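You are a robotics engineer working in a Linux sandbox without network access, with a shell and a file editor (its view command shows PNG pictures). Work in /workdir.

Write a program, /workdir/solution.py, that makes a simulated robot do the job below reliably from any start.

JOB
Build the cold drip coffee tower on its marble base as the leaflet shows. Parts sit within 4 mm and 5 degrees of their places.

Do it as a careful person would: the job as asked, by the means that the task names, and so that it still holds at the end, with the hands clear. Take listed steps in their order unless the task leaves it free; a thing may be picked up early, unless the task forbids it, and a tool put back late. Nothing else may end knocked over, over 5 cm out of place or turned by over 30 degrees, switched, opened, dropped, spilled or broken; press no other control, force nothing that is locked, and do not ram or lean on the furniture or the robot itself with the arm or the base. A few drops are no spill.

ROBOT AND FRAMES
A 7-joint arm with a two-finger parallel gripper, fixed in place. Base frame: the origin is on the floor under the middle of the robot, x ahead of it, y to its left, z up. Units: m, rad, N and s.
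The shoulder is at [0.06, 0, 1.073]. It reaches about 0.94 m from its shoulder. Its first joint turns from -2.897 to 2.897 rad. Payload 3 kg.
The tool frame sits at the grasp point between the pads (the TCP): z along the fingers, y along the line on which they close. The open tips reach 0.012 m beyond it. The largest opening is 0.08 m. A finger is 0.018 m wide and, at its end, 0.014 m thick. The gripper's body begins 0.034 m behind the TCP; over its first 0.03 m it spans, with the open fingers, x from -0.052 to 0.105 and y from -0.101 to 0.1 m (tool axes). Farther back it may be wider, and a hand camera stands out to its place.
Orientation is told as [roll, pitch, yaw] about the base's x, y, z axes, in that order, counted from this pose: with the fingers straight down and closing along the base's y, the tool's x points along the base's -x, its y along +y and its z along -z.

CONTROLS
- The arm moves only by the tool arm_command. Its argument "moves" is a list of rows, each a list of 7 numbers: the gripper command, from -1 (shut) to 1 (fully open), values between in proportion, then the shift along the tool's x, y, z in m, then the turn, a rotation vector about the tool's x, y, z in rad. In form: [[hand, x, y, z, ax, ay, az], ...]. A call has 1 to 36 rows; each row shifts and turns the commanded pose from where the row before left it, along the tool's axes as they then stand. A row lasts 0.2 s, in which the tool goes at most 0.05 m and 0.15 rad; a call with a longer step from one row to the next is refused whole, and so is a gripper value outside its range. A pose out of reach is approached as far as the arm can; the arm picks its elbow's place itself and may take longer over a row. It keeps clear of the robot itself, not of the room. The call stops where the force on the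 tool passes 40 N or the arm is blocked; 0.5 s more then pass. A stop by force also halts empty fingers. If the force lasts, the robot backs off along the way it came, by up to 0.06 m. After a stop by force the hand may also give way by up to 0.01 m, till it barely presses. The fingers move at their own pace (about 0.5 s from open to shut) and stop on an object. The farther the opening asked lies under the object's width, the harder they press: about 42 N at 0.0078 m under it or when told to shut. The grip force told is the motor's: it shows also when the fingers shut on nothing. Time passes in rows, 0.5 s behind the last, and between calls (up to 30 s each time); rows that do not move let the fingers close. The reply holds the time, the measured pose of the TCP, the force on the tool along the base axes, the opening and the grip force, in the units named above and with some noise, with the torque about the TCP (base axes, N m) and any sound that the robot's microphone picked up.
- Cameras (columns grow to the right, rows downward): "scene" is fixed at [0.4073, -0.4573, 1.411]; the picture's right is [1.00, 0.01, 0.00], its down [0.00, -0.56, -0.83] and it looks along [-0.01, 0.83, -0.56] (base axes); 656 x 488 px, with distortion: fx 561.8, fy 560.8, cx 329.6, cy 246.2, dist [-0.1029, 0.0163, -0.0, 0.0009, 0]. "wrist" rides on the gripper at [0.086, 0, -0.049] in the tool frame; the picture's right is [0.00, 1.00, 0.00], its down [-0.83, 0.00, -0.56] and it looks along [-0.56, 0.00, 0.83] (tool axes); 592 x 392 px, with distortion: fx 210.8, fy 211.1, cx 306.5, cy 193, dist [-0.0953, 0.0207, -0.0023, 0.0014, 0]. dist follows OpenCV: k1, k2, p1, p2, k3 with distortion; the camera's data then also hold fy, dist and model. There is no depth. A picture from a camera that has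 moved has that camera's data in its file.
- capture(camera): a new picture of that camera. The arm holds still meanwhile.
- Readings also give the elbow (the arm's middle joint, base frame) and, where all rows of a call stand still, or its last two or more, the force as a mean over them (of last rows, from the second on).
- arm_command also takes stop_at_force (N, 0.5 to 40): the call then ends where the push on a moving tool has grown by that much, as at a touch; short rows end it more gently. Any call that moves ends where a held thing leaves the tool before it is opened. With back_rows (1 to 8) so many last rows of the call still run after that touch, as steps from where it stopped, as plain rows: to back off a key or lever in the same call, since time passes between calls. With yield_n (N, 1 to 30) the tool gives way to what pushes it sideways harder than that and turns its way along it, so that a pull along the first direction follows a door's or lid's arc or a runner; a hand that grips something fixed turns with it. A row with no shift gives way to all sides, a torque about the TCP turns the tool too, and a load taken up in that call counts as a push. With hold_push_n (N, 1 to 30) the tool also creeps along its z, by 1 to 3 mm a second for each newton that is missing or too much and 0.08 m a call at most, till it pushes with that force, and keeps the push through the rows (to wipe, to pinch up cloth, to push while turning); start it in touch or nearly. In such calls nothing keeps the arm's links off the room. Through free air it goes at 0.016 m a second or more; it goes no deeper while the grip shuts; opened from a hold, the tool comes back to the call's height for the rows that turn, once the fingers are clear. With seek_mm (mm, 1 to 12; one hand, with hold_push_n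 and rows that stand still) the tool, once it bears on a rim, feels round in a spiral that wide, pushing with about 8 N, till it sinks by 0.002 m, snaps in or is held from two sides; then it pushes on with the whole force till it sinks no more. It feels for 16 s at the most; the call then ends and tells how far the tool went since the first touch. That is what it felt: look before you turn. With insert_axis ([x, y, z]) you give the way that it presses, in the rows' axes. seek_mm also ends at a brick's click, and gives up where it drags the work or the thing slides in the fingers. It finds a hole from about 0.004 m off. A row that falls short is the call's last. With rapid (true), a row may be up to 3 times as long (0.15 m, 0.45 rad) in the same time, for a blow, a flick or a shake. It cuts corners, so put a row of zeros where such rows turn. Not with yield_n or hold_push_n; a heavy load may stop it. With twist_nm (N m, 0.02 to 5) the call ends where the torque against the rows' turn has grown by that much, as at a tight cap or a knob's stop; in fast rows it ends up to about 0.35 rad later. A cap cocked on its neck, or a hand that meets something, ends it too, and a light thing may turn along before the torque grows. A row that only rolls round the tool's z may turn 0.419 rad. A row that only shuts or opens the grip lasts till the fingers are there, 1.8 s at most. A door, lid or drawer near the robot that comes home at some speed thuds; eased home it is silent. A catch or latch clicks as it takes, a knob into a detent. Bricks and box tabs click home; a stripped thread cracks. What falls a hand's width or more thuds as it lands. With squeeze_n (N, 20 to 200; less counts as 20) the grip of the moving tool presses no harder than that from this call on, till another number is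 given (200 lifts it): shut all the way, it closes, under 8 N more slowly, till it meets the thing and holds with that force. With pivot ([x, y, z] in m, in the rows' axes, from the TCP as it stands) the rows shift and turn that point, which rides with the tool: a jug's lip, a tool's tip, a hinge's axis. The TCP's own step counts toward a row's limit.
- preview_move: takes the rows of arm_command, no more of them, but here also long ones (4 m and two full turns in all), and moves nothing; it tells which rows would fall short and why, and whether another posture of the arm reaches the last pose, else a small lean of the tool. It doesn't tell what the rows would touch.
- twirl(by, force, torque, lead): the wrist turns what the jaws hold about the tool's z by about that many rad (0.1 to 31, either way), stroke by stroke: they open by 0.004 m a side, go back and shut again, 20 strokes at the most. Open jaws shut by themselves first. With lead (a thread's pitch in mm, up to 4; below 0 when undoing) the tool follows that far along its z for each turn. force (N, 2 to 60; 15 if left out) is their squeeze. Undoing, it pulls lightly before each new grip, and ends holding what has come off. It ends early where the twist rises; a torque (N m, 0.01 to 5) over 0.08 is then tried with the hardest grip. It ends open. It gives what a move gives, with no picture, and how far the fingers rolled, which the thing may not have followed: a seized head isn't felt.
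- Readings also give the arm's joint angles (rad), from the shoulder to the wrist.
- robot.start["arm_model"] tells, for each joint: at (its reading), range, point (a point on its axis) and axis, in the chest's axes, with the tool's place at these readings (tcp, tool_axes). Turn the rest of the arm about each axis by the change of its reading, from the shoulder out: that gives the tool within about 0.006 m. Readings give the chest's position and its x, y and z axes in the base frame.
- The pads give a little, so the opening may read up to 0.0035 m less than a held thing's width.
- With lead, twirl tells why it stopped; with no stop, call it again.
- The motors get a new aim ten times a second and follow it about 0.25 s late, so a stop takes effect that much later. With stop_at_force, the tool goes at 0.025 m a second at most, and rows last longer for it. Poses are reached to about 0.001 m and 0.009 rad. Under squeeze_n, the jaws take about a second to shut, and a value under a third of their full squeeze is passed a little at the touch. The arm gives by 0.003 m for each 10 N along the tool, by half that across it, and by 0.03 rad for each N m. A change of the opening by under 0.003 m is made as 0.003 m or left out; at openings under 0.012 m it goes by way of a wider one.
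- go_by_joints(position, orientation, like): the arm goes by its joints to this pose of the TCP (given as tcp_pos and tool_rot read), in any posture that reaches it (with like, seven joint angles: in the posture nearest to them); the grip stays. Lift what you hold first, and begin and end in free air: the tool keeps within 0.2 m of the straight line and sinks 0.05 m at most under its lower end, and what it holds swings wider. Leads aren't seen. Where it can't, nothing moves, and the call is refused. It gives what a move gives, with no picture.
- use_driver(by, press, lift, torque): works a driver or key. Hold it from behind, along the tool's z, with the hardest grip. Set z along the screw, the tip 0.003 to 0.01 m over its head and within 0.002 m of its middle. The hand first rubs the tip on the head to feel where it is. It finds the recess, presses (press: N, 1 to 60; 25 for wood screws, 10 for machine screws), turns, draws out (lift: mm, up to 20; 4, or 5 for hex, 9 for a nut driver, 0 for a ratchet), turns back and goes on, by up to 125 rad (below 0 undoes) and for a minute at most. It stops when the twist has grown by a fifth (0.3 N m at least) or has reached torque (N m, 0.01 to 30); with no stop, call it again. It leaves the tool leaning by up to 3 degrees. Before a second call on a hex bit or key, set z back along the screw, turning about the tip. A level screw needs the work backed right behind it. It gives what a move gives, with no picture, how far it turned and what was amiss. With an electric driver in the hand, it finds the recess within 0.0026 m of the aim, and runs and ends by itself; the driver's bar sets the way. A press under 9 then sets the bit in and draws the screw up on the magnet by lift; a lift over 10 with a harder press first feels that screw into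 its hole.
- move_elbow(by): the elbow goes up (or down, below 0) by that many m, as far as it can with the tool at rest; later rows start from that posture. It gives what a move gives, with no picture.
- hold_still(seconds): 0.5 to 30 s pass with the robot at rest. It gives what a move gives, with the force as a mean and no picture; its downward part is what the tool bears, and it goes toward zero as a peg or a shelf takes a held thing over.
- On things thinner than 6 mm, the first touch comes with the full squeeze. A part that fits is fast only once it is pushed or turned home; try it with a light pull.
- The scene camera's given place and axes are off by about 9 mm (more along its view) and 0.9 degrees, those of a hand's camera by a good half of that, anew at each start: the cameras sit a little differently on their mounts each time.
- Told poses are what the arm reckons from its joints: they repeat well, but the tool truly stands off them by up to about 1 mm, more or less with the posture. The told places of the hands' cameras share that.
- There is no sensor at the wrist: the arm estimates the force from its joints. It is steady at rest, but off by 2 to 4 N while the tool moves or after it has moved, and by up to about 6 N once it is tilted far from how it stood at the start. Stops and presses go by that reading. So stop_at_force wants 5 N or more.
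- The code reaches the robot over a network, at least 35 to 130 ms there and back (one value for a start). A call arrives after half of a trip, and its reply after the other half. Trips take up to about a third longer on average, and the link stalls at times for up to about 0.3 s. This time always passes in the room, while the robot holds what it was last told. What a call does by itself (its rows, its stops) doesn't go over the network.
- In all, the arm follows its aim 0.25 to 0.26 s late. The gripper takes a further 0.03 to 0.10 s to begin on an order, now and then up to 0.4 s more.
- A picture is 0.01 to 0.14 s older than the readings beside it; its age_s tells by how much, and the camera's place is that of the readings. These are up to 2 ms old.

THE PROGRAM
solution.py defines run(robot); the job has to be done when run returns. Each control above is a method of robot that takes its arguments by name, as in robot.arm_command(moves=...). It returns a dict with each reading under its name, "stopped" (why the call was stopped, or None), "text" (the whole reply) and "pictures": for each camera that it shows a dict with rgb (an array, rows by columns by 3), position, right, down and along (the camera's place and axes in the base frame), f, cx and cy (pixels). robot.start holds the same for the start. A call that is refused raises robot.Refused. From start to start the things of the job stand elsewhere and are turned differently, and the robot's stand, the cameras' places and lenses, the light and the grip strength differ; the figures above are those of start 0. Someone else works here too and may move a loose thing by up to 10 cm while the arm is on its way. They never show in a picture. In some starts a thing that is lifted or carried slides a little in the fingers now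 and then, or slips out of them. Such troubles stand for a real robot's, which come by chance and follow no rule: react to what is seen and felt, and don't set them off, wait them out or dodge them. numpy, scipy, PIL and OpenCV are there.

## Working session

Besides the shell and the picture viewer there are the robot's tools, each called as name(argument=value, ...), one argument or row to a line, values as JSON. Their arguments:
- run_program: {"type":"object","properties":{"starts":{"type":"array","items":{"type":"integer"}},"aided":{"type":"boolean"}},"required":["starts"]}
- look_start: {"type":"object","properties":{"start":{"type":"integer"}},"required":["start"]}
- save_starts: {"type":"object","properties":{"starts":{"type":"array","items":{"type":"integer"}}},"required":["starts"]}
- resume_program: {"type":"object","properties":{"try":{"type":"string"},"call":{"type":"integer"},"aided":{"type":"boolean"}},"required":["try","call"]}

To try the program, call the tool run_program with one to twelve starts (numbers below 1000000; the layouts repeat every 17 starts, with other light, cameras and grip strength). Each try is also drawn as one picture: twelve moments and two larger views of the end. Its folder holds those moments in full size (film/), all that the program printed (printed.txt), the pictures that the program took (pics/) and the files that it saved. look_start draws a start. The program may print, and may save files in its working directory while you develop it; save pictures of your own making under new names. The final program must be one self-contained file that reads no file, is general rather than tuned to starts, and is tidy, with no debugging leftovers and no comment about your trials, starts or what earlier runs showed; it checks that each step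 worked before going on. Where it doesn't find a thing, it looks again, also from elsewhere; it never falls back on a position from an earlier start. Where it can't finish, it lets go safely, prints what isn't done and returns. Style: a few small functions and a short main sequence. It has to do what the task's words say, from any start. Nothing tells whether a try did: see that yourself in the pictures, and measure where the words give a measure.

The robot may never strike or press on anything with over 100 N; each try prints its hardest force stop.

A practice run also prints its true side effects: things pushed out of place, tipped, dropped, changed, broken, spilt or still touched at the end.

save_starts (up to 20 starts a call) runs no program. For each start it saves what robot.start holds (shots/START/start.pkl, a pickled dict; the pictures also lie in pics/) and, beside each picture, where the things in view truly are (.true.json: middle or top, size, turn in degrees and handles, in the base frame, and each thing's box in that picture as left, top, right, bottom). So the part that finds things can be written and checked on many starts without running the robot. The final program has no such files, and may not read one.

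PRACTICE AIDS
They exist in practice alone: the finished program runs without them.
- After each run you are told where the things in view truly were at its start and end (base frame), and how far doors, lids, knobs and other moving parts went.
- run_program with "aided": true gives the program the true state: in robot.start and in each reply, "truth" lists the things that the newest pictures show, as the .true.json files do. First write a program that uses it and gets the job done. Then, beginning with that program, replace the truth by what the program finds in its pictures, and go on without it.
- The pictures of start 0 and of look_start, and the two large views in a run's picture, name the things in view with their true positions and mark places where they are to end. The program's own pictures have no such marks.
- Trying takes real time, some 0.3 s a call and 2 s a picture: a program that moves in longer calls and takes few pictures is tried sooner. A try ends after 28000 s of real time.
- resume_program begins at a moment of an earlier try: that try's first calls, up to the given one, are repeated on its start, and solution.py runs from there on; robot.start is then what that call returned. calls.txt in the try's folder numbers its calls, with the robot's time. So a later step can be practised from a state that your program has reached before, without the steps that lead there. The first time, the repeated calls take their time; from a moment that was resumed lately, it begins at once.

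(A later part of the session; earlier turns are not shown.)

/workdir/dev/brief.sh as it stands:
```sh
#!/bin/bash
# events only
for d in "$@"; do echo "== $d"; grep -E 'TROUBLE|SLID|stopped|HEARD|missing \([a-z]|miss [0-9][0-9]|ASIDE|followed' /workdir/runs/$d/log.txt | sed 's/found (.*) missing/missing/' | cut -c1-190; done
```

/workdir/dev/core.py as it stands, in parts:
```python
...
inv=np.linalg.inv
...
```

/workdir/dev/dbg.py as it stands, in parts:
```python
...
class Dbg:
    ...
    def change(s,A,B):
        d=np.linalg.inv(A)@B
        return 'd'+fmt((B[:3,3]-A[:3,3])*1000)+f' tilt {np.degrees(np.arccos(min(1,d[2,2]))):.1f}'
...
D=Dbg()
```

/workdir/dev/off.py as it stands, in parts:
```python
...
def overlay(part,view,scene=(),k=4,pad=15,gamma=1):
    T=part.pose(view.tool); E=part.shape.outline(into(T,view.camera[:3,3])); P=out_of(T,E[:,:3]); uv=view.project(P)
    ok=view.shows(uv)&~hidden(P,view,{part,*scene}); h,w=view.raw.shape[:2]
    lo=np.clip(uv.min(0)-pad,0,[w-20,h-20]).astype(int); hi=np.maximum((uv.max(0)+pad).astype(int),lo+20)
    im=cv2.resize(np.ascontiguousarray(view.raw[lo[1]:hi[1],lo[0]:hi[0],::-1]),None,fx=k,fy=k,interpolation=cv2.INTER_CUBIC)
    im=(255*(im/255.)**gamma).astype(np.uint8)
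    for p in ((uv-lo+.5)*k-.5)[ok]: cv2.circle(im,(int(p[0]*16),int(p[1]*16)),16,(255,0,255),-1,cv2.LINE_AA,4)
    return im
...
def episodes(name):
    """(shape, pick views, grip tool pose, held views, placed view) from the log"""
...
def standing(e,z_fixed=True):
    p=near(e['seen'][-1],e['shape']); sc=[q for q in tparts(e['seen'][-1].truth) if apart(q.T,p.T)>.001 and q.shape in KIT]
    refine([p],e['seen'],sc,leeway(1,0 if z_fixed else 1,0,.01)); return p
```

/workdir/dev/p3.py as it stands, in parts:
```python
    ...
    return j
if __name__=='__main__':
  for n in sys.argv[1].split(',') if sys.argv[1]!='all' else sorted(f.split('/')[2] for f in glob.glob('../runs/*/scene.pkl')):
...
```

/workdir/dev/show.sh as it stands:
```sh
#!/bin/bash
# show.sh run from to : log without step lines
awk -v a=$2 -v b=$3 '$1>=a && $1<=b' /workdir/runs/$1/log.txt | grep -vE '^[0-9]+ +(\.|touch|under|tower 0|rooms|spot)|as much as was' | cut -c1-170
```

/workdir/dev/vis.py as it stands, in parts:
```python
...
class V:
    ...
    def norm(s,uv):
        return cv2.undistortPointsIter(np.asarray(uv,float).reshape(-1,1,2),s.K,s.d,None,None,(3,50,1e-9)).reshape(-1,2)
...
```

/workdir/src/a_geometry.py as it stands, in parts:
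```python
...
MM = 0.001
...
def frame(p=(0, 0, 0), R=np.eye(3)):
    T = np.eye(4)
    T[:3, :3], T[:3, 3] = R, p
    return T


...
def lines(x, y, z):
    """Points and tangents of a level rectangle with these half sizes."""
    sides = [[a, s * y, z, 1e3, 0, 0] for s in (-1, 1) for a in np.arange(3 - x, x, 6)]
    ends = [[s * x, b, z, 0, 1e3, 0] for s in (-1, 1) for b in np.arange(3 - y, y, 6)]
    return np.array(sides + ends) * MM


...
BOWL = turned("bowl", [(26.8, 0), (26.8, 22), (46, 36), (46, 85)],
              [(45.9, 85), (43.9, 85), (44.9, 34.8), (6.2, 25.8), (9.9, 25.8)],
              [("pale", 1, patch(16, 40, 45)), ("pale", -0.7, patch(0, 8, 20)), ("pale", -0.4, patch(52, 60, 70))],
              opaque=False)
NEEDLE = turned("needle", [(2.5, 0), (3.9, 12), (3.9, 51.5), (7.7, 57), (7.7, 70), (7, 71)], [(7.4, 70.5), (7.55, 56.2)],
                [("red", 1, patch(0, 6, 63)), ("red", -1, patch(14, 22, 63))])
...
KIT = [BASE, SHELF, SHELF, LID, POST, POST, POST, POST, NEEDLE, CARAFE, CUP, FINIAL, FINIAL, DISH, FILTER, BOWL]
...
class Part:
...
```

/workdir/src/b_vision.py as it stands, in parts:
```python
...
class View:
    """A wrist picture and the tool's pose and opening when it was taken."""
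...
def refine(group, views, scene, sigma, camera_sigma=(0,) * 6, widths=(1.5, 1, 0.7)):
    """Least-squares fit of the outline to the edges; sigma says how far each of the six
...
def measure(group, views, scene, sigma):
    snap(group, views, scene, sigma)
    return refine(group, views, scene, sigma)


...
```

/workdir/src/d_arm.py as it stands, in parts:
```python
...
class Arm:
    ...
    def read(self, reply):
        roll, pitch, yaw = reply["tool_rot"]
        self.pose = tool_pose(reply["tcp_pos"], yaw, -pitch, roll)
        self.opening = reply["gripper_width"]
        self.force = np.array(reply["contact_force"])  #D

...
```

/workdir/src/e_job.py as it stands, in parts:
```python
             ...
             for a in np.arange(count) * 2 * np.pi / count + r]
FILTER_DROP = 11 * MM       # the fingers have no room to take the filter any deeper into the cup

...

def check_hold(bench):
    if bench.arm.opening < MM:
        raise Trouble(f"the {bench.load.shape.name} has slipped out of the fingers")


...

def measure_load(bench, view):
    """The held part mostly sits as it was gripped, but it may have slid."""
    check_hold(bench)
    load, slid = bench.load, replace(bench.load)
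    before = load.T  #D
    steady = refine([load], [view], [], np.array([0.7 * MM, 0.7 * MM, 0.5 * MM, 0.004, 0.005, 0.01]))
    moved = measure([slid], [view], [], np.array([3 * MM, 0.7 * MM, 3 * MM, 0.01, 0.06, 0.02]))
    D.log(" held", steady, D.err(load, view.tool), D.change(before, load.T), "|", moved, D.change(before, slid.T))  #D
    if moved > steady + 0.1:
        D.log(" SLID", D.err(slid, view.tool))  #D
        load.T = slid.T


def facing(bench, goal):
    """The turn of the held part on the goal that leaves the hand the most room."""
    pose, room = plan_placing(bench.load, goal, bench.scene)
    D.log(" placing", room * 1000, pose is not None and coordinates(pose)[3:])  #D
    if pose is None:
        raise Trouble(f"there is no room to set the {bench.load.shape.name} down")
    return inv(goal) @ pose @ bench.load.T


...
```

```bash
cd /workdir/dev; cat h3.py; echo; cat h4.py; ./show.sh 018_start51 44 100
```

```text
from off import *
for r in sys.argv[1].split(','):
    job,E=episodes(r)
    for e in E:
        if e['grip'] is None or not e['held'] or e['width']<.001: continue
        p=standing(e); load=Part(p.shape,inv(e['grip'])@p.T,True); y0=load.T[1,3]
        if p.shape is BOWL: load.T[1,3]=np.sign(y0)*.0432
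        out=f"{r[-7:]} {p.shape.name:7s} w {e['width']*1000:.1f} y0 {y0*1000:.1f}"
        for v in e['held'][:2]:
            D.truth=v.truth; slid=replace(load); b=load.T
            steady=refine([load],[v],[],np.array([.7*MM,.7*MM,.5*MM,.004,.005,.01]))
            moved=measure([slid],[v],[],np.array([3*MM,.7*MM,3*MM,.01,.06,.02]))
            def ch(A,B):
                d=Rotation.from_matrix(B[:3,:3]@A[:3,:3].T).as_rotvec(); t=(B[:3,3]-A[:3,3])*1000
                return '['+' '.join(f'{x:.1f}' for x in t)+f' r{np.degrees(d[0]):.1f} {np.degrees(d[1]):.1f}]'
            out+=f" | {steady:.2f} {ch(b,load.T)} {D.err(load,v.tool)}"+(f" W {moved:.2f} {ch(b,slid.T)}" if moved>1.08*steady else '')
        print(out,flush=True)
    del job,E

from off import *
ims=[]
for r in sys.argv[1].split(','):
    job,E=episodes(r)
    for e in E:
        if e['grip'] is None or not e['held'] or e['width']<.001 or e['shape'].name not in sys.argv[2].split(','): continue
        p=standing(e); load=Part(p.shape,inv(e['grip'])@p.T,True)
        v=e['held'][0]; refine([load],[v],[],np.array([.7*MM,.7*MM,.5*MM,.004,.005,.01]))
        ims.append(overlay(load,v,k=int(sys.argv[3]),gamma=.8))
    del job,E
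H=max(i.shape[0] for i in ims); cv2.imwrite('../tmp/a.png',np.hstack([np.pad(i,((0,H-i.shape[0]),(0,4),(0,0))) for i in ims]))
45  width 0.0211 [-0.40 1.60 -0.40]
46  placing 16.8 [-0.13 0.00 -0.00]
48  held 0.517 <-0.2 0.6 0.2 T1> d[0.21 0.68 0.39] tilt 0.1 | 0.569 d[-0.33 0.76 0.87] tilt 0.4
50  held 0.559 <0.1 0.4 0.0 T1> d[-0.15 0.00 0.18] tilt 0.1 | 0.581 d[-0.58 -0.01 0.56] tilt 0.1
54  down -0.197 <0.5 0.6 -15.2 T1> [0.30 0.50 6.50]
57 STEP 1 carafe 28 [0.05 -0.00]
59  seen 0.518 <0.0 0.2 0.1>
61  seen 0.503 <-0.2 0.2 0.4>
69  width 0.0551 [0.60 0.00 -0.50]
70  placing 40 [0.09 0.00 0.00]
72  held 0.283 <-0.5 -0.6 13.0> d[-0.54 0.14 0.05] tilt 0.0 | 0.334 d[-0.88 0.16 0.39] tilt 0.2
74  held 0.338 <0.2 0.2 12.5> d[-0.20 -0.02 0.17] tilt 0.0 | 0.364 d[-0.35 -0.00 0.38] tilt 0.1
81  down 11.5 <-0.1 -0.1 9.4> [-0.50 -0.20 3.20]
84  held 0.287 <0.5 -0.1 12.2 T1> d[-0.11 0.01 -0.57] tilt 0.1 | 0.364 d[0.73 0.02 -1.05] tilt 0.4
87  down 11.8 <1.4 0.7 8.7 T1> [-1.30 1.90 1.20]
90  held 0.357 <-0.1 -0.3 12.0> d[0.15 0.01 -0.24] tilt 0.0 | 0.383 d[0.34 0.03 -0.46] tilt 0.1
97  down 13 <1.5 2.3 9.9> [-1.00 0.20 -0.70]
100  held 0.21 <-0.0 0.3 11.9 T1> d[0.23 0.03 0.14] tilt 0.1 | 0.355 d[2.05 -0.22 -0.22] tilt 1.5
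100  SLID <-0.4 -0.4 12.2 T1>
```

```bash
cd /workdir/dev; cat > h5.py <<'E'
from off import *
out=[]
for r in sys.argv[1].split(','):
    job,E=episodes(r)
    for e in E:
        if e['grip'] is None or not e['held'] or e['width']<.001: continue
        p=standing(e); load=Part(p.shape,inv(e['grip'])@p.T,True)
        for v in e['held'][:2]:
            out.append((r,p.shape.name,load.T,v.raw,v.lens,v.tool,v.mount.copy(),e['width'],v.truth,v.i))
    del job,E
pickle.dump(out,open('../tmp/held.pkl','wb')); print(len(out))
E
OMP_NUM_THREADS=1 timeout 500 python3 h5.py 016_start1,016_start3,016_start4,018_start51,018_start58,018_start61
cat > h6.py <<'E'
from off import *
BY={s.name:s for s in KIT}
def cases():
    for r,n,T,raw,lens,tool,mount,w,tr,i in sorted(pickle.load(open('../tmp/held.pkl','rb')),key=lambda c:c[1]):
        v=View(dict(lens,rgb=raw),tool,w,mount); v.raw=raw; v.truth=tr; v.i=i; D.truth=tr
        yield r[-2:]+f':{i}',Part(BY[n],T,True),v
if __name__=='__main__':
  S=np.arange(-15,19,3); print(' '*16,S); last=None
  for tag,load,v in cases():
    down=-v.tool[2,:3]; sup=[]
    for s in S:
        q=replace(load,T=frame(down*s*MM)@load.T); sup.append(refine([q],[v],[],np.array([.7*MM,.7*MM,.7*MM,.004,.005,.01])))
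    if (load.shape,tag[:2])!=last: print(f'{load.shape.name:7s}{tag:7s}',' '.join(f'{x*100:3.0f}' for x in sup))
    last=load.shape,tag[:2]
E
OMP_NUM_THREADS=1 timeout 500 python3 h6.py
```

```text
158
                 [-15 -12  -9  -6  -3   0   3   6   9  12  15  18]
bowl   t3:533    8   6   6   9   9  11  10   5   5   5   5   4
bowl   t4:637   16  14  13  16  17  23  24  16  16  16  15  13
bowl   58:551   15  16  16  10  16  28  21  15  13  14  15  17
bowl   61:535   12   8   9  12  13  28   8   9  12   7   9   7
carafe t1:47    18  32  23  23  20  45  20  19  15  19  17  17
carafe t3:45    16  27  18  21  16  44  15  15  12  18  16  14
carafe t4:64    19  30  20  27  23  52  22  19  15  21  17  16
carafe 51:72    18  20  18  22  17  31  21  24  20  47  25  21
carafe 58:77    17  26  15  16  17  48  17  17  13  19  14  14
carafe 61:70    23  35  23  25  26  51  22  18  15  22  16  16
cup    t1:217    9   9  10  18  16  40  14  20  12  10  12  10
cup    t3:187    9   9  10  10  11  34  21  21  12  10  11   8
cup    t4:211   11  14  13  19  19  49  16  19  14  12  13  13
cup    58:228   12  10  12  19  33  47  21  17  12  12  11  12
cup    61:215   11   9  12  22  12  44  16  19  13  11   9  10
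dish   t1:307   15  21  17   7  13  64  13   9  12  20  15   9
dish   t3:281   10  17  13   9  14  57  11   7  14  18  13   8
dish   t4:305   12  18  12  11  17  71  11   7  15  17  14   8
dish   58:321   12  15  11  15  19  58  11   9  16  15  15  12
dish   61:305   13  25   8  11  16  60  13   6  19  13  12   9
filter t1:256   14  21  22  25  47  54  35  29  24  22  16  17
filter t3:230   20  23  24  24  28  46  36  25  19  19  13  14
filter t4:254   19  23  26  24  45  64  31  27  24  22  17  15
filter 58:268   24  24  23  24  30  48  31  30  20  23  15  14
filter 61:257   23  20  24  28  45  52  31  25  21  22  15  13
finial t1:456   13  16  15  18  23  41  16  23  15  18   8  12
finial t3:456   12  14  15  13  22  36  18   9  15  18  10  10
finial t4:455   19  26  25  14  49  46  42  21  13  19  12   8
finial 51:48     9  12  11  10  22  55  41  21  14  13  12   2
finial 58:48    11   7  13  12  19  21  57  52  32  19  14   9
finial 61:46     7  13  12  18  39  48  21  15  16  12   4   6
lid    t3:609    9  10  13  14  19  50  22  28   8   8   8   8
lid    t4:716   13  15  16  27  32  54  29  28  15  13   8   9
lid    58:626    7  13  17  18  24  54  50  28  23  12   9   9
lid    61:613    9  14  14  22  45  52  23  23   9   8   7   5
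needle t3:571   20  20  26  29  32  51  33  32  31  28  32  22
needle t4:679   26  31  37  43  45  65  51  49  47  41  42  32
needle 58:590   31  27  31  36  38  56  42  45  43  38  40  29
needle 61:574   24  25  27  34  33  51  37  40  37  33  38  30
post   t1:83    54  51  52  50  53  70  50  48  44  42  41  40
post   t3:78    39  39  39  42  49  69  58  40  37  33  34  32
post   t4:99    53  51  52  50  60  73  58  50  47  47  47  43
post   51:277   45  45  50  52  69  69  59  57  54  50  50  49
post   58:112   49  53  54  59  68  81  64  51  49  47  45  43
post   61:104   46  50  51  51  64  62  54  53  49  48  46  47
shelf  t1:186    7  22   6   4   8  63   6   4   6  20   7   7
shelf  t3:159    2  13   8  10   7  57  55   3   7  17   7   5
shelf  t4:182    6  24  13   6  11  72  20   5   8  17  10   6
shelf  58:199   10  11   9   5   5  68  18   8   9  11   8   9
shelf  61:182   13  26   3   8   6  71   6   6   4  21   4   7
```

```bash
cd /workdir/dev; ./show.sh 018_start58 30 60; for r in 016_start3 016_start4 018_start58 018_start61; do grep -A60 "STEP 13" ../runs/$r/log.txt | grep -E "seen|width|held|down|placed" | head -7 | cut -c1-150; done; OMP_NUM_THREADS=1 timeout 300 python3 h4.py 016_start3,016_start4,018_start58 bowl 2
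```

```text
30 calibrated 0.601 <0.2 -0.3 0.3 y0.2> [90.1 4.47 -56.0]
30 found ((filter <-0.1 0.0 1.9>) (dish <-0.4 -0.3 0.1>) (needle <0.6 0.3 0.6>) (lid <0.2 -0.4 0.0>) (finial <-0.1 -0.1 0.4>) (finial <0.5 0.1 0.6>) (shelf <-0.3 -0.4 -0.
30 card 0.743 [236.2 878.7 -45.5]
30 card 0.577 [621.8 509.1 135.1]
30 STEP 0 finial ASIDE 17.5 [-0.08 -0.00]
32  seen 0.563 <-0.1 -0.1 0.6>
34  seen 0.411 <0.1 0.0 1.0>
45  width 0.0212 [-0.10 -1.60 1.60]
46  placing 18.8 [-0.64 -0.00 0.00]
48  held 0.234 <0.2 -0.1 5.0> d[-0.16 -0.25 -0.06] tilt 0.0 | 0.593 d[-1.12 -0.27 5.37] tilt 0.9
48  SLID <1.6 0.1 -0.4>
50  held 0.545 <1.5 0.4 -0.2 T1> d[0.10 0.03 -0.06] tilt 0.0 | 0.583 d[0.40 -0.01 -0.48] tilt 0.5
59  down -0.4 <1.7 1.4 -15.4 T1> [0.20 -4.30 8.70]
519  seen 0.343 <-0.0 -0.4 -0.1>
521  seen 0.372 <-0.2 -0.3 0.1>
530  width 0.0044 [-0.90 -0.50 2.70]
533  held 0.12 <0.8 -1.4 -1.0 T1> d[0.12 -0.18 0.20] tilt 0.1 | 0.302 d[0.15 2.00 0.15] tilt 1.1
535  held 0.249 <-0.8 0.5 0.1 T1> d[0.10 0.10 -0.05] tilt 0.0 | 0.274 d[-0.55 -0.02 0.09] tilt 1.0
550  down 0.721 <-1.4 0.7 -29.6 T1> [-1.50 -0.80 12.0]
555  placed 0.356 <-0.6 0.1 -0.1> d[0.45 0.03 -0.00] tilt 0.0
621  seen 0.517 <-0.9 0.0 0.4>
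623  seen 0.535 <-0.9 0.2 0.7>
634  width 0.0038 [-1.00 1.00 1.20]
637  held 0.254 <1.5 -0.7 0.2 T1> d[0.08 0.21 0.52] tilt 0.1 | 0.349 d[0.05 0.68 1.15] tilt 0.5
639  held 0.362 <0.3 -0.2 -0.9 T1> d[0.14 0.25 -0.13] tilt 0.0 | 0.438 d[0.73 1.35 -0.70] tilt 0.3
656  down 0.282 <0.9 0.5 -33.6 T1> [-1.80 0.60 7.50]
661  placed 0.525 <-0.5 -0.4 0.2> d[-0.28 0.31 -0.00] tilt 0.0
536  seen 0.389 <0.2 0.1 1.6>
538  seen 0.43 <-0.0 0.2 1.3>
548  width 0.004 [1.70 0.10 0.40]
551  held 0.354 <0.2 -0.0 1.0 T1> d[0.53 0.48 0.14] tilt 0.0 | 0.422 d[0.67 0.38 -0.00] tilt 0.4
553  held 0.36 <-0.7 -0.6 0.7 T1> d[0.36 0.09 -0.08] tilt 0.1 | 0.441 d[0.20 -0.34 -0.24] tilt 0.7
570  down 0.331 <-0.8 1.0 -29.9 T1> [1.80 -2.20 6.50]
575  placed 0.299 <-0.5 -0.3 0.8> d[0.04 0.55 0.00] tilt 0.0
521  seen 0.41 <0.5 0.5 1.5>
523  seen 0.416 <0.5 0.7 1.3>
532  width 0.004 [-2.80 -0.70 -0.90]
535  held 0.277 <-0.5 -0.4 0.2 T1> d[-1.14 0.27 0.03] tilt 0.1 | 0.305 d[-1.25 0.33 0.03] tilt 0.2
537  held 0.267 <0.1 0.3 0.3 T1> d[-0.20 -0.07 0.08] tilt 0.1 | 0.304 d[-0.11 0.12 -0.02] tilt 0.4
554  down 0.194 <-0.9 0.6 -30.1 T1> [-2.40 -0.40 5.10]
559  placed 0.436 <0.0 0.2 1.0> d[-0.01 -0.19 0.00] tilt 0.0
```

```bash
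cd /workdir/dev; cat > h7.py <<'E'
from h6 import *
ST=np.array([.7*MM,.7*MM,.5*MM,.004,.005,.01]); WI=np.array([3*MM,.7*MM,2.5*MM,.01,.06,.02])
def fit(load,v):
    down=-v.tool[2,:3]; a=replace(load); trials=[replace(load,T=frame(down*s*MM)@load.T) for s in (0,6,12,18)]
    s0=refine([a],[v],[],ST); sup=[measure([q],[v],[],WI) for q in trials]; k=int(np.nanargmax(sup))
    return s0,a,sup[k],trials[k]
def foot(q,v): return (v.tool@q.T)[:3,3]*1000
t0=time.time(); seen=set()
for tag,load,v in cases():
    if (tag[:2],load.shape,tuple(load.T[:3,3])) in seen: continue
    seen.add((tag[:2],load.shape,tuple(load.T[:3,3])))
    s0,a,s1,b=fit(load,v); ref=b if s1>s0+.1 else a
    line=f'{load.shape.name:7s}{tag:7s} {s0:.2f} {s1-s0:+.2f} d{norm(foot(b,v)-foot(a,v)):4.1f} |'
    for s in (4,8,14):
        s0,a,s1,b=fit(replace(load,T=frame(v.tool[2,:3]*s*MM)@ref.T),v)
        line+=f'  {s1-s0:+.2f} e{norm(foot(a,v)-foot(ref,v)):4.1f}/{norm(foot(b,v)-foot(ref,v)):4.1f}'
    print(line,flush=True)
print(time.time()-t0)
E
OMP_NUM_THREADS=1 timeout 570 python3 h7.py
```

```text
bowl   t3:533  0.10 +0.11 d 1.5 |  +0.15 e 3.9/ 0.7  +0.17 e 8.0/ 0.9  +0.18 e14.1/ 0.9
bowl   t4:637  0.24 +0.13 d 1.3 |  +0.20 e 4.0/ 1.4  +0.22 e 8.1/ 0.3  +0.23 e14.0/ 0.3
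bowl   58:551  0.29 +0.13 d 1.1 |  +0.26 e 3.8/ 0.2  +0.24 e 8.1/ 0.2  +0.25 e14.2/ 0.2
bowl   61:535  0.26 +0.03 d 0.5 |  +0.14 e 4.2/ 0.4  +0.18 e 7.9/ 0.4  +0.20 e14.0/ 0.4
carafe t1:47   0.45 +0.00 d 0.0 |  +0.27 e 4.0/ 0.1  +0.27 e 7.9/ 0.1  +0.31 e14.1/ 0.1
carafe t3:45   0.43 +0.02 d 0.7 |  +0.25 e 3.9/ 0.7  +0.30 e 8.2/ 0.6  +0.28 e14.3/ 0.6
carafe t4:64   0.52 +0.02 d 0.1 |  +0.32 e 3.9/ 0.1  +0.35 e 8.1/ 0.2  +0.34 e14.1/ 0.2
carafe 51:72   0.31 +0.20 d12.0 |  +0.28 e 3.9/ 0.2  +0.32 e 8.0/ 0.1  +0.32 e13.8/ 0.1
carafe 51:242  0.50 +0.02 d 0.1 |  +0.25 e 4.2/ 0.4  +0.31 e 8.2/ 0.2  +0.31 e13.9/ 0.2
carafe 58:77   0.47 -0.05 d 1.4 |  +0.30 e 4.0/ 0.2  +0.33 e 7.8/ 0.2  +0.34 e14.1/ 0.2
carafe 61:70   0.48 +0.06 d 0.5 |  +0.27 e 4.2/ 0.5  +0.31 e 8.1/ 0.5  +0.32 e14.0/ 0.5
cup    t1:217  0.40 +0.01 d 0.4 |  +0.19 e 4.2/ 0.4  +0.29 e 7.9/ 0.3  +0.33 e14.0/ 0.3
cup    t3:187  0.33 +0.02 d 0.5 |  +0.23 e 4.0/ 0.5  +0.27 e 8.0/ 0.5  +0.25 e14.0/ 0.5
cup    t4:211  0.49 +0.00 d 0.1 |  +0.26 e 4.2/ 0.2  +0.37 e 7.8/ 0.3  +0.39 e14.0/ 0.3
cup    58:228  0.46 +0.02 d 0.2 |  +0.29 e 4.1/ 0.3  +0.38 e 7.9/ 0.2  +0.40 e14.1/ 0.2
cup    61:215  0.44 +0.01 d 0.1 |  +0.21 e 4.4/ 0.2  +0.35 e 8.0/ 0.1  +0.32 e14.0/ 0.1
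dish   t1:307  0.64 +0.00 d 0.1 |  +0.58 e 3.9/ 0.1  +0.56 e 7.8/ 0.2  +0.51 e14.1/ 0.2
dish   t3:281  0.56 +0.04 d 0.6 |  +0.48 e 3.9/ 0.5  +0.52 e 7.9/ 0.6  +0.47 e14.1/ 0.6
dish   t4:305  0.71 +0.01 d 0.2 |  +0.57 e 3.9/ 0.1  +0.60 e 7.8/ 0.2  +0.56 e14.2/ 0.2
dish   58:321  0.57 +0.03 d 0.2 |  +0.47 e 4.1/ 0.2  +0.47 e 8.0/ 0.2  +0.46 e14.0/ 0.2
dish   61:305  0.59 +0.04 d 0.5 |  +0.50 e 3.6/ 0.5  +0.59 e 8.1/ 0.4  +0.47 e13.9/ 0.4
filter t1:256  0.54 +0.01 d 0.5 |  +0.27 e 3.9/ 0.4  +0.33 e 8.0/ 0.4  +0.38 e13.8/ 0.4
filter t3:230  0.46 +0.04 d 0.5 |  +0.19 e 3.8/ 0.4  +0.25 e 8.1/ 0.2  +0.29 e14.0/ 0.2
filter t4:254  0.64 +0.01 d 0.1 |  +0.38 e 3.9/ 0.1  +0.41 e 8.0/ 0.0  +0.44 e13.9/ 0.0
filter 58:268  0.47 +0.04 d 1.0 |  +0.22 e 3.7/ 1.0  +0.29 e 7.8/ 1.1  +0.28 e14.3/ 1.1
filter 61:257  0.51 +0.01 d 0.6 |  +0.19 e 3.7/ 0.7  +0.29 e 8.0/ 0.7  +0.29 e13.9/ 0.7
finial t1:456  0.41 +0.05 d 1.0 |  +0.28 e 3.9/ 1.0  +0.31 e 8.1/ 1.0  +0.32 e13.8/ 1.0
finial t1:501  0.49 +0.02 d 0.4 |  +0.16 e 3.9/ 0.3  +0.27 e 7.6/ 0.4  +0.40 e14.0/ 0.4
finial t3:456  0.36 +0.04 d 1.5 |  +0.28 e 4.2/ 0.8  +0.25 e 8.2/ 0.9  +0.27 e13.6/ 0.9
finial t3:494  0.50 +0.05 d 1.0 |  +0.39 e 3.9/ 3.0  +0.47 e 8.1/ 3.7  +0.47 e13.9/ 3.7
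finial t4:455  0.46 +0.07 d 1.1 |  +0.28 e 4.0/ 1.2  +0.32 e 8.5/ 6.0  +0.42 e14.0/ 6.0
finial t4:595  0.49 +0.03 d 0.6 |  +0.30 e 4.0/ 0.5  +0.37 e 7.9/ 1.0  +0.41 e13.7/ 1.0
finial 51:48   0.55 +0.02 d 0.2 |  +0.37 e 4.2/ 0.3  +0.45 e 8.0/ 0.2  +0.47 e13.6/ 0.2
finial 58:48   0.21 +0.38 d 3.5 |  +0.35 e 4.2/ 0.5  +0.44 e 8.2/ 0.5  +0.47 e13.9/ 0.5
finial 58:469  0.50 +0.00 d 0.3 |  +0.35 e 4.1/ 8.6  +0.34 e 7.9/ 8.3  +0.37 e13.7/ 0.3
finial 58:509  0.59 -0.00 d 0.4 |  +0.35 e 3.8/ 0.8  +0.44 e 8.0/ 0.4  +0.47 e13.6/ 0.4
finial 61:46   0.48 +0.07 d 0.3 |  +0.37 e 3.7/ 0.3  +0.43 e 7.8/ 0.5  +0.46 e13.6/ 0.5
finial 61:454  0.48 -0.02 d 0.3 |  +0.27 e 3.9/ 0.4  +0.30 e 7.9/ 0.2  +0.36 e13.9/ 0.2
finial 61:494  0.36 +0.13 d 0.5 |  +0.25 e 4.0/ 0.3  +0.44 e 8.0/ 0.4  +0.29 e14.0/ 0.4
lid    t3:609  0.49 +0.03 d 0.2 |  +0.33 e 3.6/ 0.2  +0.30 e 7.9/ 1.0  +0.31 e13.9/ 0.7
lid    t4:716  0.54 -0.02 d 0.1 |  +0.29 e 3.9/ 0.1  +0.37 e 8.0/ 0.1  +0.45 e13.9/ 0.1
lid    58:626  0.51 +0.06 d 0.3 |  +0.34 e 3.8/ 0.3  +0.39 e 7.8/ 0.2  +0.46 e13.8/ 0.2
lid    61:613  0.50 +0.03 d 0.2 |  +0.32 e 4.1/ 0.2  +0.38 e 8.1/ 0.2  +0.43 e13.9/ 0.2
needle t3:571  0.51 +0.00 d 0.7 |  +0.21 e 3.8/ 0.5  +0.24 e 8.1/ 0.6  +0.32 e14.1/ 0.6
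needle t4:679  0.65 +0.01 d 2.7 |  +0.22 e 3.9/ 1.6  +0.24 e 8.0/ 2.7  +0.40 e14.0/ 2.7
needle 58:590  0.56 +0.02 d 0.6 |  +0.22 e 3.9/ 0.7  +0.26 e 7.8/ 1.0  +0.25 e14.2/ 1.0
needle 61:574  0.48 +0.12 d 4.1 |  +0.16 e 3.9/ 0.3  +0.26 e 7.9/ 0.6  +0.30 e14.0/ 0.6
post   t1:83   0.70 +0.01 d 0.3 |  +0.21 e 3.9/ 0.2  +0.18 e 8.1/ 0.1  +0.15 e14.0/ 0.1
post   t1:146  0.75 +0.03 d 0.1 |  +0.24 e 4.0/ 0.1  +0.17 e 7.8/ 0.0  +0.19 e14.0/ 0.0
post   t1:342  0.60 +0.01 d 0.1 |  +0.21 e 4.0/ 0.4  +0.17 e 8.1/ 0.3  +0.23 e13.9/ 0.3
post   t1:387  0.74 +0.01 d 0.1 |  +0.27 e 3.9/ 0.1  +0.27 e 7.8/ 0.1  +0.26 e14.3/ 0.1
post   t3:78   0.69 +0.01 d 0.2 |  +0.26 e 3.8/ 0.1  +0.27 e 7.9/ 0.1  +0.30 e14.0/ 0.1
post   t3:121  0.74 +0.03 d 0.1 |  +0.21 e 3.9/ 0.1  +0.27 e 8.0/ 0.1  +0.31 e14.0/ 0.1
post   t3:315  0.54 -0.00 d 0.4 |  +0.15 e 4.0/ 0.6  +0.13 e 8.1/ 0.6  +0.19 e14.0/ 0.6
post   t3:360  0.59 +0.06 d 0.6 |  +0.25 e 3.6/ 0.8  +0.20 e 7.9/ 1.0  +0.26 e13.9/ 1.0
post   t4:99   0.73 +0.02 d 0.2 |  +0.19 e 4.0/ 0.2  +0.19 e 7.9/ 0.2  +0.25 e13.9/ 0.2
post   t4:143  0.63 +0.10 d 0.2 |  +0.18 e 3.7/ 1.0  +0.26 e 7.8/ 0.3  +0.34 e13.8/ 0.3
post   t4:340  0.75 +0.04 d 0.1 |  +0.18 e 3.9/ 0.1  +0.29 e 8.0/ 0.1  +0.34 e13.8/ 0.1
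post   t4:383  0.65 +0.01 d 0.1 |  +0.18 e 3.8/ 0.1  +0.26 e 8.2/ 0.1  +0.24 e14.1/ 0.1
post   51:277  0.68 +0.04 d 0.8 |  +0.14 e 3.7/ 0.1  +0.24 e 7.7/ 0.1  +0.28 e13.8/ 0.1
post   51:322  0.63 +0.06 d 0.2 |  +0.19 e 4.0/ 0.3  +0.25 e 7.9/ 0.5  +0.30 e13.9/ 0.5
post   58:112  0.78 +0.04 d 0.6 |  +0.22 e 3.9/ 0.6  +0.25 e 7.8/ 0.6  +0.30 e13.7/ 0.6
post   58:158  0.74 +0.06 d 0.7 |  +0.22 e 3.8/ 0.7  +0.30 e 8.1/ 0.7  +0.34 e13.8/ 0.7
post   58:355  0.68 +0.05 d 0.5 |  +0.22 e 3.8/ 0.5  +0.27 e 7.9/ 0.5  +0.30 e13.9/ 0.5
post   58:396  0.61 +0.03 d 0.4 |  +0.22 e 3.8/ 0.4  +0.23 e 7.9/ 0.4  +0.30 e14.1/ 0.4
post   61:104  0.61 +0.03 d 0.3 |  +0.12 e 3.7/ 0.5  +0.18 e 7.9/ 0.6  +0.23 e13.8/ 0.6
post   61:146  0.59 +0.06 d 0.6 |  +0.18 e 3.8/ 0.5  +0.17 e 7.9/ 0.6  +0.20 e14.0/ 0.6
post   61:342  0.64 +0.01 d 0.2 |  +0.15 e 3.9/ 0.2  +0.17 e 8.0/ 1.0  +0.21 e14.0/ 1.0
post   61:384  0.59 +0.07 d 0.6 |  +0.20 e 4.0/ 0.6  +0.14 e 7.9/ 0.5  +0.12 e14.0/ 0.5
shelf  t1:186  0.63 +0.02 d 0.6 |  +0.58 e 3.8/ 0.4  +0.61 e 7.9/ 0.3  +0.60 e13.9/ 0.3
shelf  t1:426  0.67 +0.01 d 0.1 |  +0.58 e 4.0/ 0.1  +0.62 e 7.8/ 0.1  +0.60 e13.8/ 0.1
shelf  t3:159  0.55 +0.05 d 0.5 |  +0.50 e 3.9/ 0.2  +0.54 e 7.9/ 0.4  +0.55 e14.0/ 0.4
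shelf  t3:423  0.62 +0.02 d 0.3 |  +0.54 e 3.9/ 0.6  +0.54 e 7.7/ 0.4  +0.57 e13.8/ 0.4
shelf  t4:182  0.72 +0.04 d 0.2 |  +0.64 e 3.9/ 0.1  +0.66 e 8.1/ 0.2  +0.67 e13.9/ 0.2
shelf  t4:421  0.69 +0.03 d 0.1 |  +0.65 e 3.8/ 0.1  +0.65 e 7.7/ 0.2  +0.65 e13.9/ 0.2
shelf  58:199  0.67 +0.00 d 0.1 |  +0.57 e 3.9/ 0.2  +0.58 e 7.9/ 0.1  +0.61 e13.9/ 0.1
shelf  58:438  0.68 +0.01 d 0.1 |  +0.56 e 3.8/ 0.1  +0.61 e 8.0/ 0.0  +0.59 e14.1/ 0.0
shelf  61:182  0.71 +0.00 d 0.1 |  +0.64 e 4.0/ 0.3  +0.66 e 7.9/ 0.0  +0.58 e14.3/ 0.0
shelf  61:424  0.66 +0.01 d 0.1 |  +0.60 e 3.8/ 0.1  +0.59 e 7.8/ 0.2  +0.58 e14.0/ 0.2
17.86943793296814
```

```bash
cd /workdir/dev; cat > h8.py <<'E'
from h6 import *
ST=np.array([.7*MM,.7*MM,.5*MM,.004,.005,.01]); WI=np.array([3*MM,.7*MM,2.5*MM,.01,.06,.02])
ims=[]
for tag,load,v in cases():
    if tag in ('t4:455','58:469','t3:494','61:574','t4:679'):
        a=replace(load); s0=refine([a],[v],[],ST); row=[overlay(a,v,k=4,gamma=.8,pad=10)]
        tr=[replace(load,T=frame(-v.tool[2,:3]*s*MM)@load.T) for s in (-8,-4,-2,0,2,4)]; sup=[measure([q],[v],[],WI) for q in tr]
        print(tag,round(s0,2),D.err(a,v.tool),[(round(s,2),D.change(a.T,q.T)) for s,q in zip(sup,tr)])
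        q=max(tr,key=lambda q:norm(q.T[:3,3]-a.T[:3,3])); row.append(overlay(q,v,k=4,gamma=.8,pad=10)); ims+=row
H=max(i.shape[0] for i in ims); cv2.imwrite('../tmp/a.png',np.hstack([np.pad(i,((0,H-i.shape[0]),(0,4),(0,0))) for i in ims]))
E
OMP_NUM_THREADS=1 timeout 570 python3 h8.py | sed 's/np.float64//g'
```

```text
t3:494 0.5 <-0.0 0.6 0.3> [((0.57), 'd[1.86 0.07 -2.98] tilt 2.1'), ((0.55), 'd[1.72 0.11 -2.81] tilt 2.0'), ((0.56), 'd[-0.44 -0.13 0.26] tilt 0.6'), ((0.55), 'd[-0.72 -0.06 0.64] tilt 0.2'), ((0.55), 'd[-0.88 -0.16 0.88] tilt 0.6'), ((0.54), 'd[-1.02 -0.13 1.05] tilt 0.5')]
t4:455 0.46 <-0.5 0.6 0.2> [((0.37), 'd[-3.33 0.46 -7.26] tilt 2.9'), ((0.56), 'd[1.38 -0.14 -1.39] tilt 0.6'), ((0.51), 'd[0.37 -0.13 -0.17] tilt 0.6'), ((0.53), 'd[0.81 -0.09 -0.70] tilt 0.4'), ((0.48), 'd[-0.32 -0.18 0.61] tilt 0.8'), ((0.49), 'd[-3.44 -0.26 3.45] tilt 0.4')]
58:469 0.5 <-0.2 0.7 -0.0> [((0.48), 'd[0.15 0.25 -0.04] tilt 0.6'), ((0.48), 'd[-0.18 -0.43 0.04] tilt 1.0'), ((0.49), 'd[-0.17 0.11 0.32] tilt 0.4'), ((0.5), 'd[-0.13 -0.09 0.20] tilt 0.3'), ((0.49), 'd[-0.21 -0.13 0.26] tilt 0.4'), ((0.47), 'd[-0.51 -0.02 0.73] tilt 0.6')]
t4:679 0.65 <-1.1 0.4 0.4> [((0.44), 'd[4.66 -0.07 -7.00] tilt 4.5'), ((0.66), 'd[2.14 0.09 -0.40] tilt 1.5'), ((0.68), 'd[2.66 -0.02 -0.61] tilt 1.7'), ((0.67), 'd[2.66 0.03 -0.35] tilt 2.0'), ((0.66), 'd[2.71 -0.04 -0.29] tilt 2.1'), ((0.64), 'd[0.93 0.15 -0.14] tilt 0.7')]
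61:574 0.48 <0.6 0.7 0.1> [((0.57), 'd[3.09 0.23 -1.07] tilt 1.3'), ((0.61), 'd[3.93 -0.07 -1.23] tilt 1.8'), ((0.6), 'd[3.35 -0.13 -1.15] tilt 1.4'), ((0.6), 'd[3.91 -0.01 -1.14] tilt 1.9'), ((0.6), 'd[3.85 -0.00 -1.10] tilt 1.9'), ((0.52), 'd[-0.43 -0.40 -0.40] tilt 1.0')]
```

View /workdir/tmp/a.png

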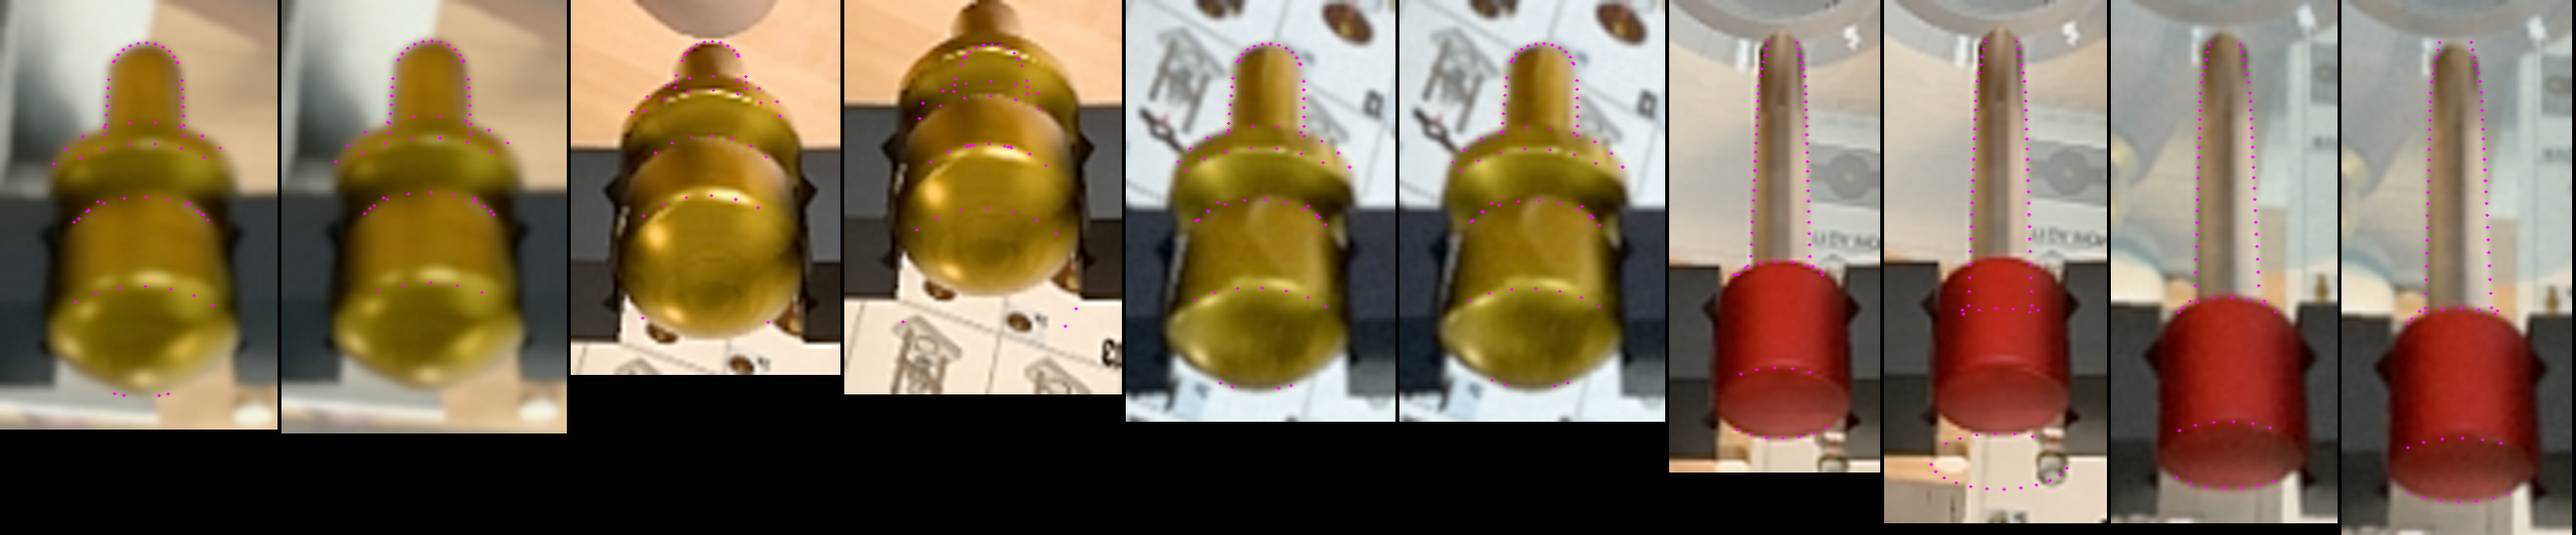

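```bash
cd /workdir/dev; ./show.sh 018_start58 490 535; ./show.sh 018_start58 610 642; ./brief.sh 016_start1 016_start3 016_start4 018_start61 | cut -c1-100
```

```text
492  placed 0.367 <0.0 0.5 -0.0> d[0.22 0.09 -0.00] tilt 0.0
492 STEP 12 finial 20.8 [0.06 -0.00]
494  seen 0.591 <0.0 -0.3 0.4>
496  seen 0.562 <-0.0 -0.3 0.6>
506  width 0.0212 [2.60 -1.60 0.50]
507  placing 40 [0.11 -0.00 -0.00]
509  held 0.583 <-0.3 0.5 0.8> d[-0.52 0.12 -0.12] tilt 0.1 | 0.582 d[-0.89 0.07 0.12] tilt 0.2
511  held 0.382 <-0.6 -1.5 3.1> d[1.50 0.03 0.69] tilt 0.1 | 0.526 d[-0.18 0.03 3.35] tilt 0.7
511  SLID <0.2 0.3 0.4>
528  down -0.185 <0.0 -0.8 -32.0> [0.90 -1.70 5.10]
532 miss 2.36 1.99e-17 [0.56 1.11 1.09 0.08 0.01 -0.01] [0.56 1.11 1.09 0.08 0.01 -0.01]
534  placed 0.401 <-0.1 0.4 0.1> d[0.34 -0.21 0.00] tilt 0.0
534 STEP 13 bowl 14.8 [-1.07 -0.00]
611  placed 0.437 <-0.2 -0.0 0.7> d[0.28 0.02 0.00] tilt 0.0
611 STEP 15 lid 29.5 [-0.00 -0.00]
613  seen 0.509 <-0.2 -0.7 0.7>
615  seen 0.492 <-0.0 -0.6 1.2>
623  width 0.0209 [0.50 -1.60 0.20]
624  placing 40 [-0.11 -0.00 -0.00]
626  held 0.299 <-0.5 -0.2 2.5> d[0.44 -0.10 0.23] tilt 0.0 | 0.541 d[-0.35 -0.45 2.15] tilt 0.3
626  SLID <0.1 0.4 0.6>
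628  held 0.531 <-0.3 -0.2 1.4> d[-0.03 -0.00 -0.01] tilt 0.0 | 0.533 d[-0.05 -0.00 -0.02] tilt 0.1
636  down 0.205 <-0.1 0.6 -14.3> [0.20 -1.40 8.10]
641  placed 0.465 <-0.3 0.5 0.6> d[0.55 0.35 0.00] tilt 0.0
== 016_start1
59 stopped stopped in row 1: the force on the tool changed by as much as was asked; the commanded po
544 TROUBLE the bowl is not in the fingers
553 missing (bowl)
571 missing (bowl)
591 missing (bowl)
== 016_start3
56 stopped stopped in row 1: the force on the tool changed by as much as was asked; the commanded po
121  SLID <1.9 2.0 -1.6>
138 stopped stopped in row 1: the force on the tool changed by as much as was asked; the commanded p
533  SLID <-0.6 0.1 -1.0 T1>
609  SLID <-0.7 -0.1 -1.1>
== 016_start4
28 missing (post)
77 stopped stopped in row 1: the force on the tool changed by as much as was asked; the commanded po
118 stopped stopped in row 1: the force on the tool changed by as much as was asked; the commanded p
161 stopped stopped in row 1: the force on the tool changed by as much as was asked; the commanded p
457  SLID <2.0 1.5 -2.3>
637  SLID <1.0 -0.4 -0.5 T1>
639  SLID <-0.6 0.4 -0.3 T1>
== 018_start61
30 STEP 0 finial ASIDE 19.2 [0.06 -0.00]
48  SLID <1.1 0.9 0.3 T1>
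80 stopped stopped in row 1: the force on the tool changed by as much as was asked; the commanded po
163 stopped stopped in row 1: the force on the tool changed by as much as was asked; the commanded p
238 stopped stopped in row 1: the force on the tool changed by as much as was asked; the commanded p
318 stopped stopped in row 1: the force on the tool changed by as much as was asked; the commanded p
361 stopped stopped in row 1: the force on the tool changed by as much as was asked; the commanded p
```

```bash
cd /workdir; python3 - <<'E'
p='src/e_job.py'; s=open(p).read()
a=s.index('def measure_load('); b=s.index('def facing(')
s=s[:a]+'''def measure_load(load, view):
    """The held part mostly sits as it was gripped, but it may have slid down, or even tipped."""
    slides = np.arange(0, 22, 1.5) * MM
    before = load.T  #D
    trials = [replace(load, T=frame(-slide * view.tool[2, :3]) @ load.T) for slide in slides]
    supports = np.nan_to_num([refine([trial], [view], [], SNUG, widths=(2.5, 1.5, 1, 0.7)) for trial in trials])
    best = np.argmax(supports - 0.05 * (slides > 0))
    load.T = trials[best].T
    tipped = measure([trials[best]], [view], [], 4 * SNUG * [1, 0.3, 1, 0.5, 4, 0.5])
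    if tipped > supports[best] + 0.15:
        load.T = trials[best].T
    D.log(" held", supports[best], D.err(load, view.tool), D.change(before, load.T), f"SLID {slides[best] * 1000:.1f} {supports[0]:.2f}" if best else "", f"TIPPED {tipped:.2f}" if tipped > supports[best] + 0.15 else "")  #D


'''+s[b:]
s=s.replace('''    measure_load(bench, view)
''','''    check_hold(bench)
    measure_load(bench.load, view)
''')
s=s.replace('''FILTER_DROP = 11''','''SNUG = np.array([0.7 * MM, MM, 0.5 * MM, 0.012, 0.005, 0.01])       # the play of a part in the fingers
FILTER_DROP = 11''')
open(p,'w').write(s)
E
cd dev; cat > h7.py <<'E'
from h6 import *
def foot(q,v): return (v.tool@q.T)[:3,3]*1000
t0=time.time(); seen=set(); stats={}
for tag,load,v in cases():
    if (tag[:2],load.shape,tuple(load.T[:3,3])) in seen: continue
    seen.add((tag[:2],load.shape,tuple(load.T[:3,3])))
    ref=replace(load); measure_load(ref,v); line=f'{load.shape.name:7s}{tag:7s}'+D.lines[-1][3:]; es=[]
    for s in (2,4,8,14):
        q=replace(load,T=frame(v.tool[2,:3]*s*MM)@ref.T); measure_load(q,v); e=foot(q,v)-foot(ref,v); es.append([norm(e[:2]),abs(e[2])])
    es=np.array(es); stats.setdefault(load.shape.name,[]).append(es)
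    if 'SLID' in line or 'TIPP' in line or es.max()>1.3 or load.shape in(BOWL,NEEDLE): print(line,es.T.round(1).tolist(),flush=True)
for n,e in stats.items(): print(n,np.mean(e,0).T.round(1).tolist())
E
OMP_NUM_THREADS=1 timeout 570 python3 h7.py
```

```text
bowl   t3:533  held 0.267 <-0.5 0.1 -1.0 T1> d[-0.58 2.00 0.56] tilt 0.5   [[0.3, 0.2, 0.3, 0.3], [0.1, 0.2, 0.1, 0.1]]
bowl   t4:637  held 0.284 <1.4 -0.2 -0.3 T1> d[0.27 1.21 0.75] tilt 0.7   [[1.0, 1.3, 1.0, 1.0], [0.4, 0.6, 0.4, 0.4]]
bowl   58:551  held 0.35 <0.3 0.3 0.7 T1> d[0.51 0.67 -0.31] tilt 0.3   [[1.1, 0.7, 1.1, 1.1], [0.8, 0.4, 0.8, 0.8]]
bowl   61:535  held 0.244 <-0.4 -0.4 -0.1 T1> d[-1.01 0.18 -0.51] tilt 0.3   [[0.3, 0.5, 0.3, 0.3], [0.3, 0.4, 0.3, 0.3]]
carafe 51:72   held 0.473 <-0.4 -0.4 0.8> d[-0.47 0.16 11.9] tilt 0.1 SLID 12.0 0.32  [[0.2, 0.2, 0.2, 0.2], [0.1, 0.2, 0.1, 0.1]]
filter 58:268  held 0.471 <0.4 0.9 0.0 T1> d[0.08 -0.29 -0.24] tilt 0.0   [[1.0, 0.6, 0.4, 0.4], [1.3, 0.8, 0.5, 0.5]]
finial t4:455  held 0.491 <-0.5 0.6 0.2> d[-0.11 0.39 -0.13] tilt 0.2   [[0.9, 1.1, 0.9, 0.9], [1.8, 2.2, 1.8, 1.8]]
finial t4:595  held 0.486 <-0.2 0.3 -0.6 T1> d[-0.31 0.12 -0.00] tilt 0.1   [[1.1, 0.3, 0.6, 0.6], [1.4, 0.3, 0.5, 0.5]]
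finial 58:48   held 0.593 <1.0 0.0 -0.0> d[-0.62 -0.37 4.01] tilt 0.0 SLID 4.5 0.44  [[1.0, 0.2, 0.3, 0.3], [1.3, 0.2, 0.4, 0.4]]
finial 61:494  held 0.395 <0.8 0.3 -0.4 T1> d[-0.05 0.01 -0.07] tilt 0.3   [[0.8, 1.6, 0.2, 0.2], [1.9, 3.8, 0.5, 0.5]]
needle t3:571  held 0.511 <-1.0 -0.8 -0.0 T1> d[0.04 0.08 0.15] tilt 0.1   [[0.6, 0.3, 0.6, 0.6], [0.5, 0.3, 0.5, 0.5]]
needle t4:679  held 0.656 <-1.1 0.4 0.4> d[0.21 0.48 -0.00] tilt 0.0   [[0.4, 0.7, 0.4, 0.4], [0.3, 0.5, 0.3, 0.3]]
needle 58:590  held 0.577 <-0.3 0.3 0.4> d[-0.30 -0.14 -0.21] tilt 0.3   [[0.3, 0.3, 0.3, 0.3], [0.3, 0.2, 0.3, 0.3]]
needle 61:574  held 0.483 <0.6 0.7 0.1> d[-0.10 0.24 -0.52] tilt 0.0   [[1.3, 0.8, 0.5, 0.5], [0.9, 0.6, 0.4, 0.4]]
post   t3:78   held 0.695 <-0.1 -0.1 0.1> d[-0.55 -0.21 0.08] tilt 0.1   [[0.4, 1.0, 0.4, 0.4], [0.5, 1.5, 0.5, 0.5]]
post   t4:99   held 0.736 <-0.4 0.5 0.5 T1> d[0.03 -0.28 -0.03] tilt 0.1   [[0.8, 0.1, 0.1, 0.1], [1.7, 0.1, 0.1, 0.1]]
post   t4:143  held 0.639 <-1.2 0.5 0.6> d[0.32 0.57 -0.26] tilt 0.2   [[1.0, 0.5, 1.0, 1.0], [1.5, 0.7, 1.5, 1.5]]
post   t4:340  held 0.754 <-0.8 -0.2 -0.0> d[0.06 -0.03 -0.02] tilt 0.1   [[0.9, 0.3, 0.1, 0.1], [1.5, 0.4, 0.1, 0.1]]
post   51:277  held 0.663 <-0.6 0.4 -0.2> d[-0.14 0.55 -0.20] tilt 0.2   [[1.0, 1.2, 1.0, 1.0], [1.4, 2.0, 1.4, 1.4]]
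post   51:322  held 0.638 <-0.5 -0.4 0.3> d[-0.57 0.75 -0.13] tilt 0.3   [[0.9, 0.5, 0.9, 0.9], [1.5, 0.8, 1.5, 1.5]]
post   61:104  held 0.61 <0.3 0.3 0.4> d[-0.96 0.63 -0.10] tilt 0.2   [[0.9, 0.3, 0.2, 0.2], [1.4, 0.6, 0.5, 0.5]]
post   61:146  held 0.588 <0.3 0.3 0.6> d[-1.45 0.39 0.02] tilt 0.2   [[0.8, 0.1, 0.1, 0.1], [1.4, 0.6, 0.5, 0.5]]
bowl [[0.7, 0.7, 0.7, 0.7], [0.4, 0.4, 0.4, 0.4]]
carafe [[0.3, 0.3, 0.3, 0.3], [0.2, 0.2, 0.2, 0.2]]
cup [[0.2, 0.2, 0.2, 0.2], [0.3, 0.3, 0.3, 0.3]]
dish [[0.3, 0.3, 0.3, 0.3], [0.2, 0.2, 0.2, 0.2]]
filter [[0.5, 0.4, 0.3, 0.3], [0.7, 0.6, 0.4, 0.4]]
finial [[0.7, 0.5, 0.4, 0.4], [0.9, 0.7, 0.5, 0.5]]
lid [[0.0, 0.1, 0.0, 0.0], [0.1, 0.2, 0.1, 0.1]]
needle [[0.7, 0.5, 0.5, 0.5], [0.5, 0.4, 0.4, 0.4]]
post [[0.5, 0.3, 0.3, 0.3], [0.7, 0.5, 0.5, 0.5]]
shelf [[0.2, 0.2, 0.2, 0.2], [0.2, 0.1, 0.2, 0.2]]
```

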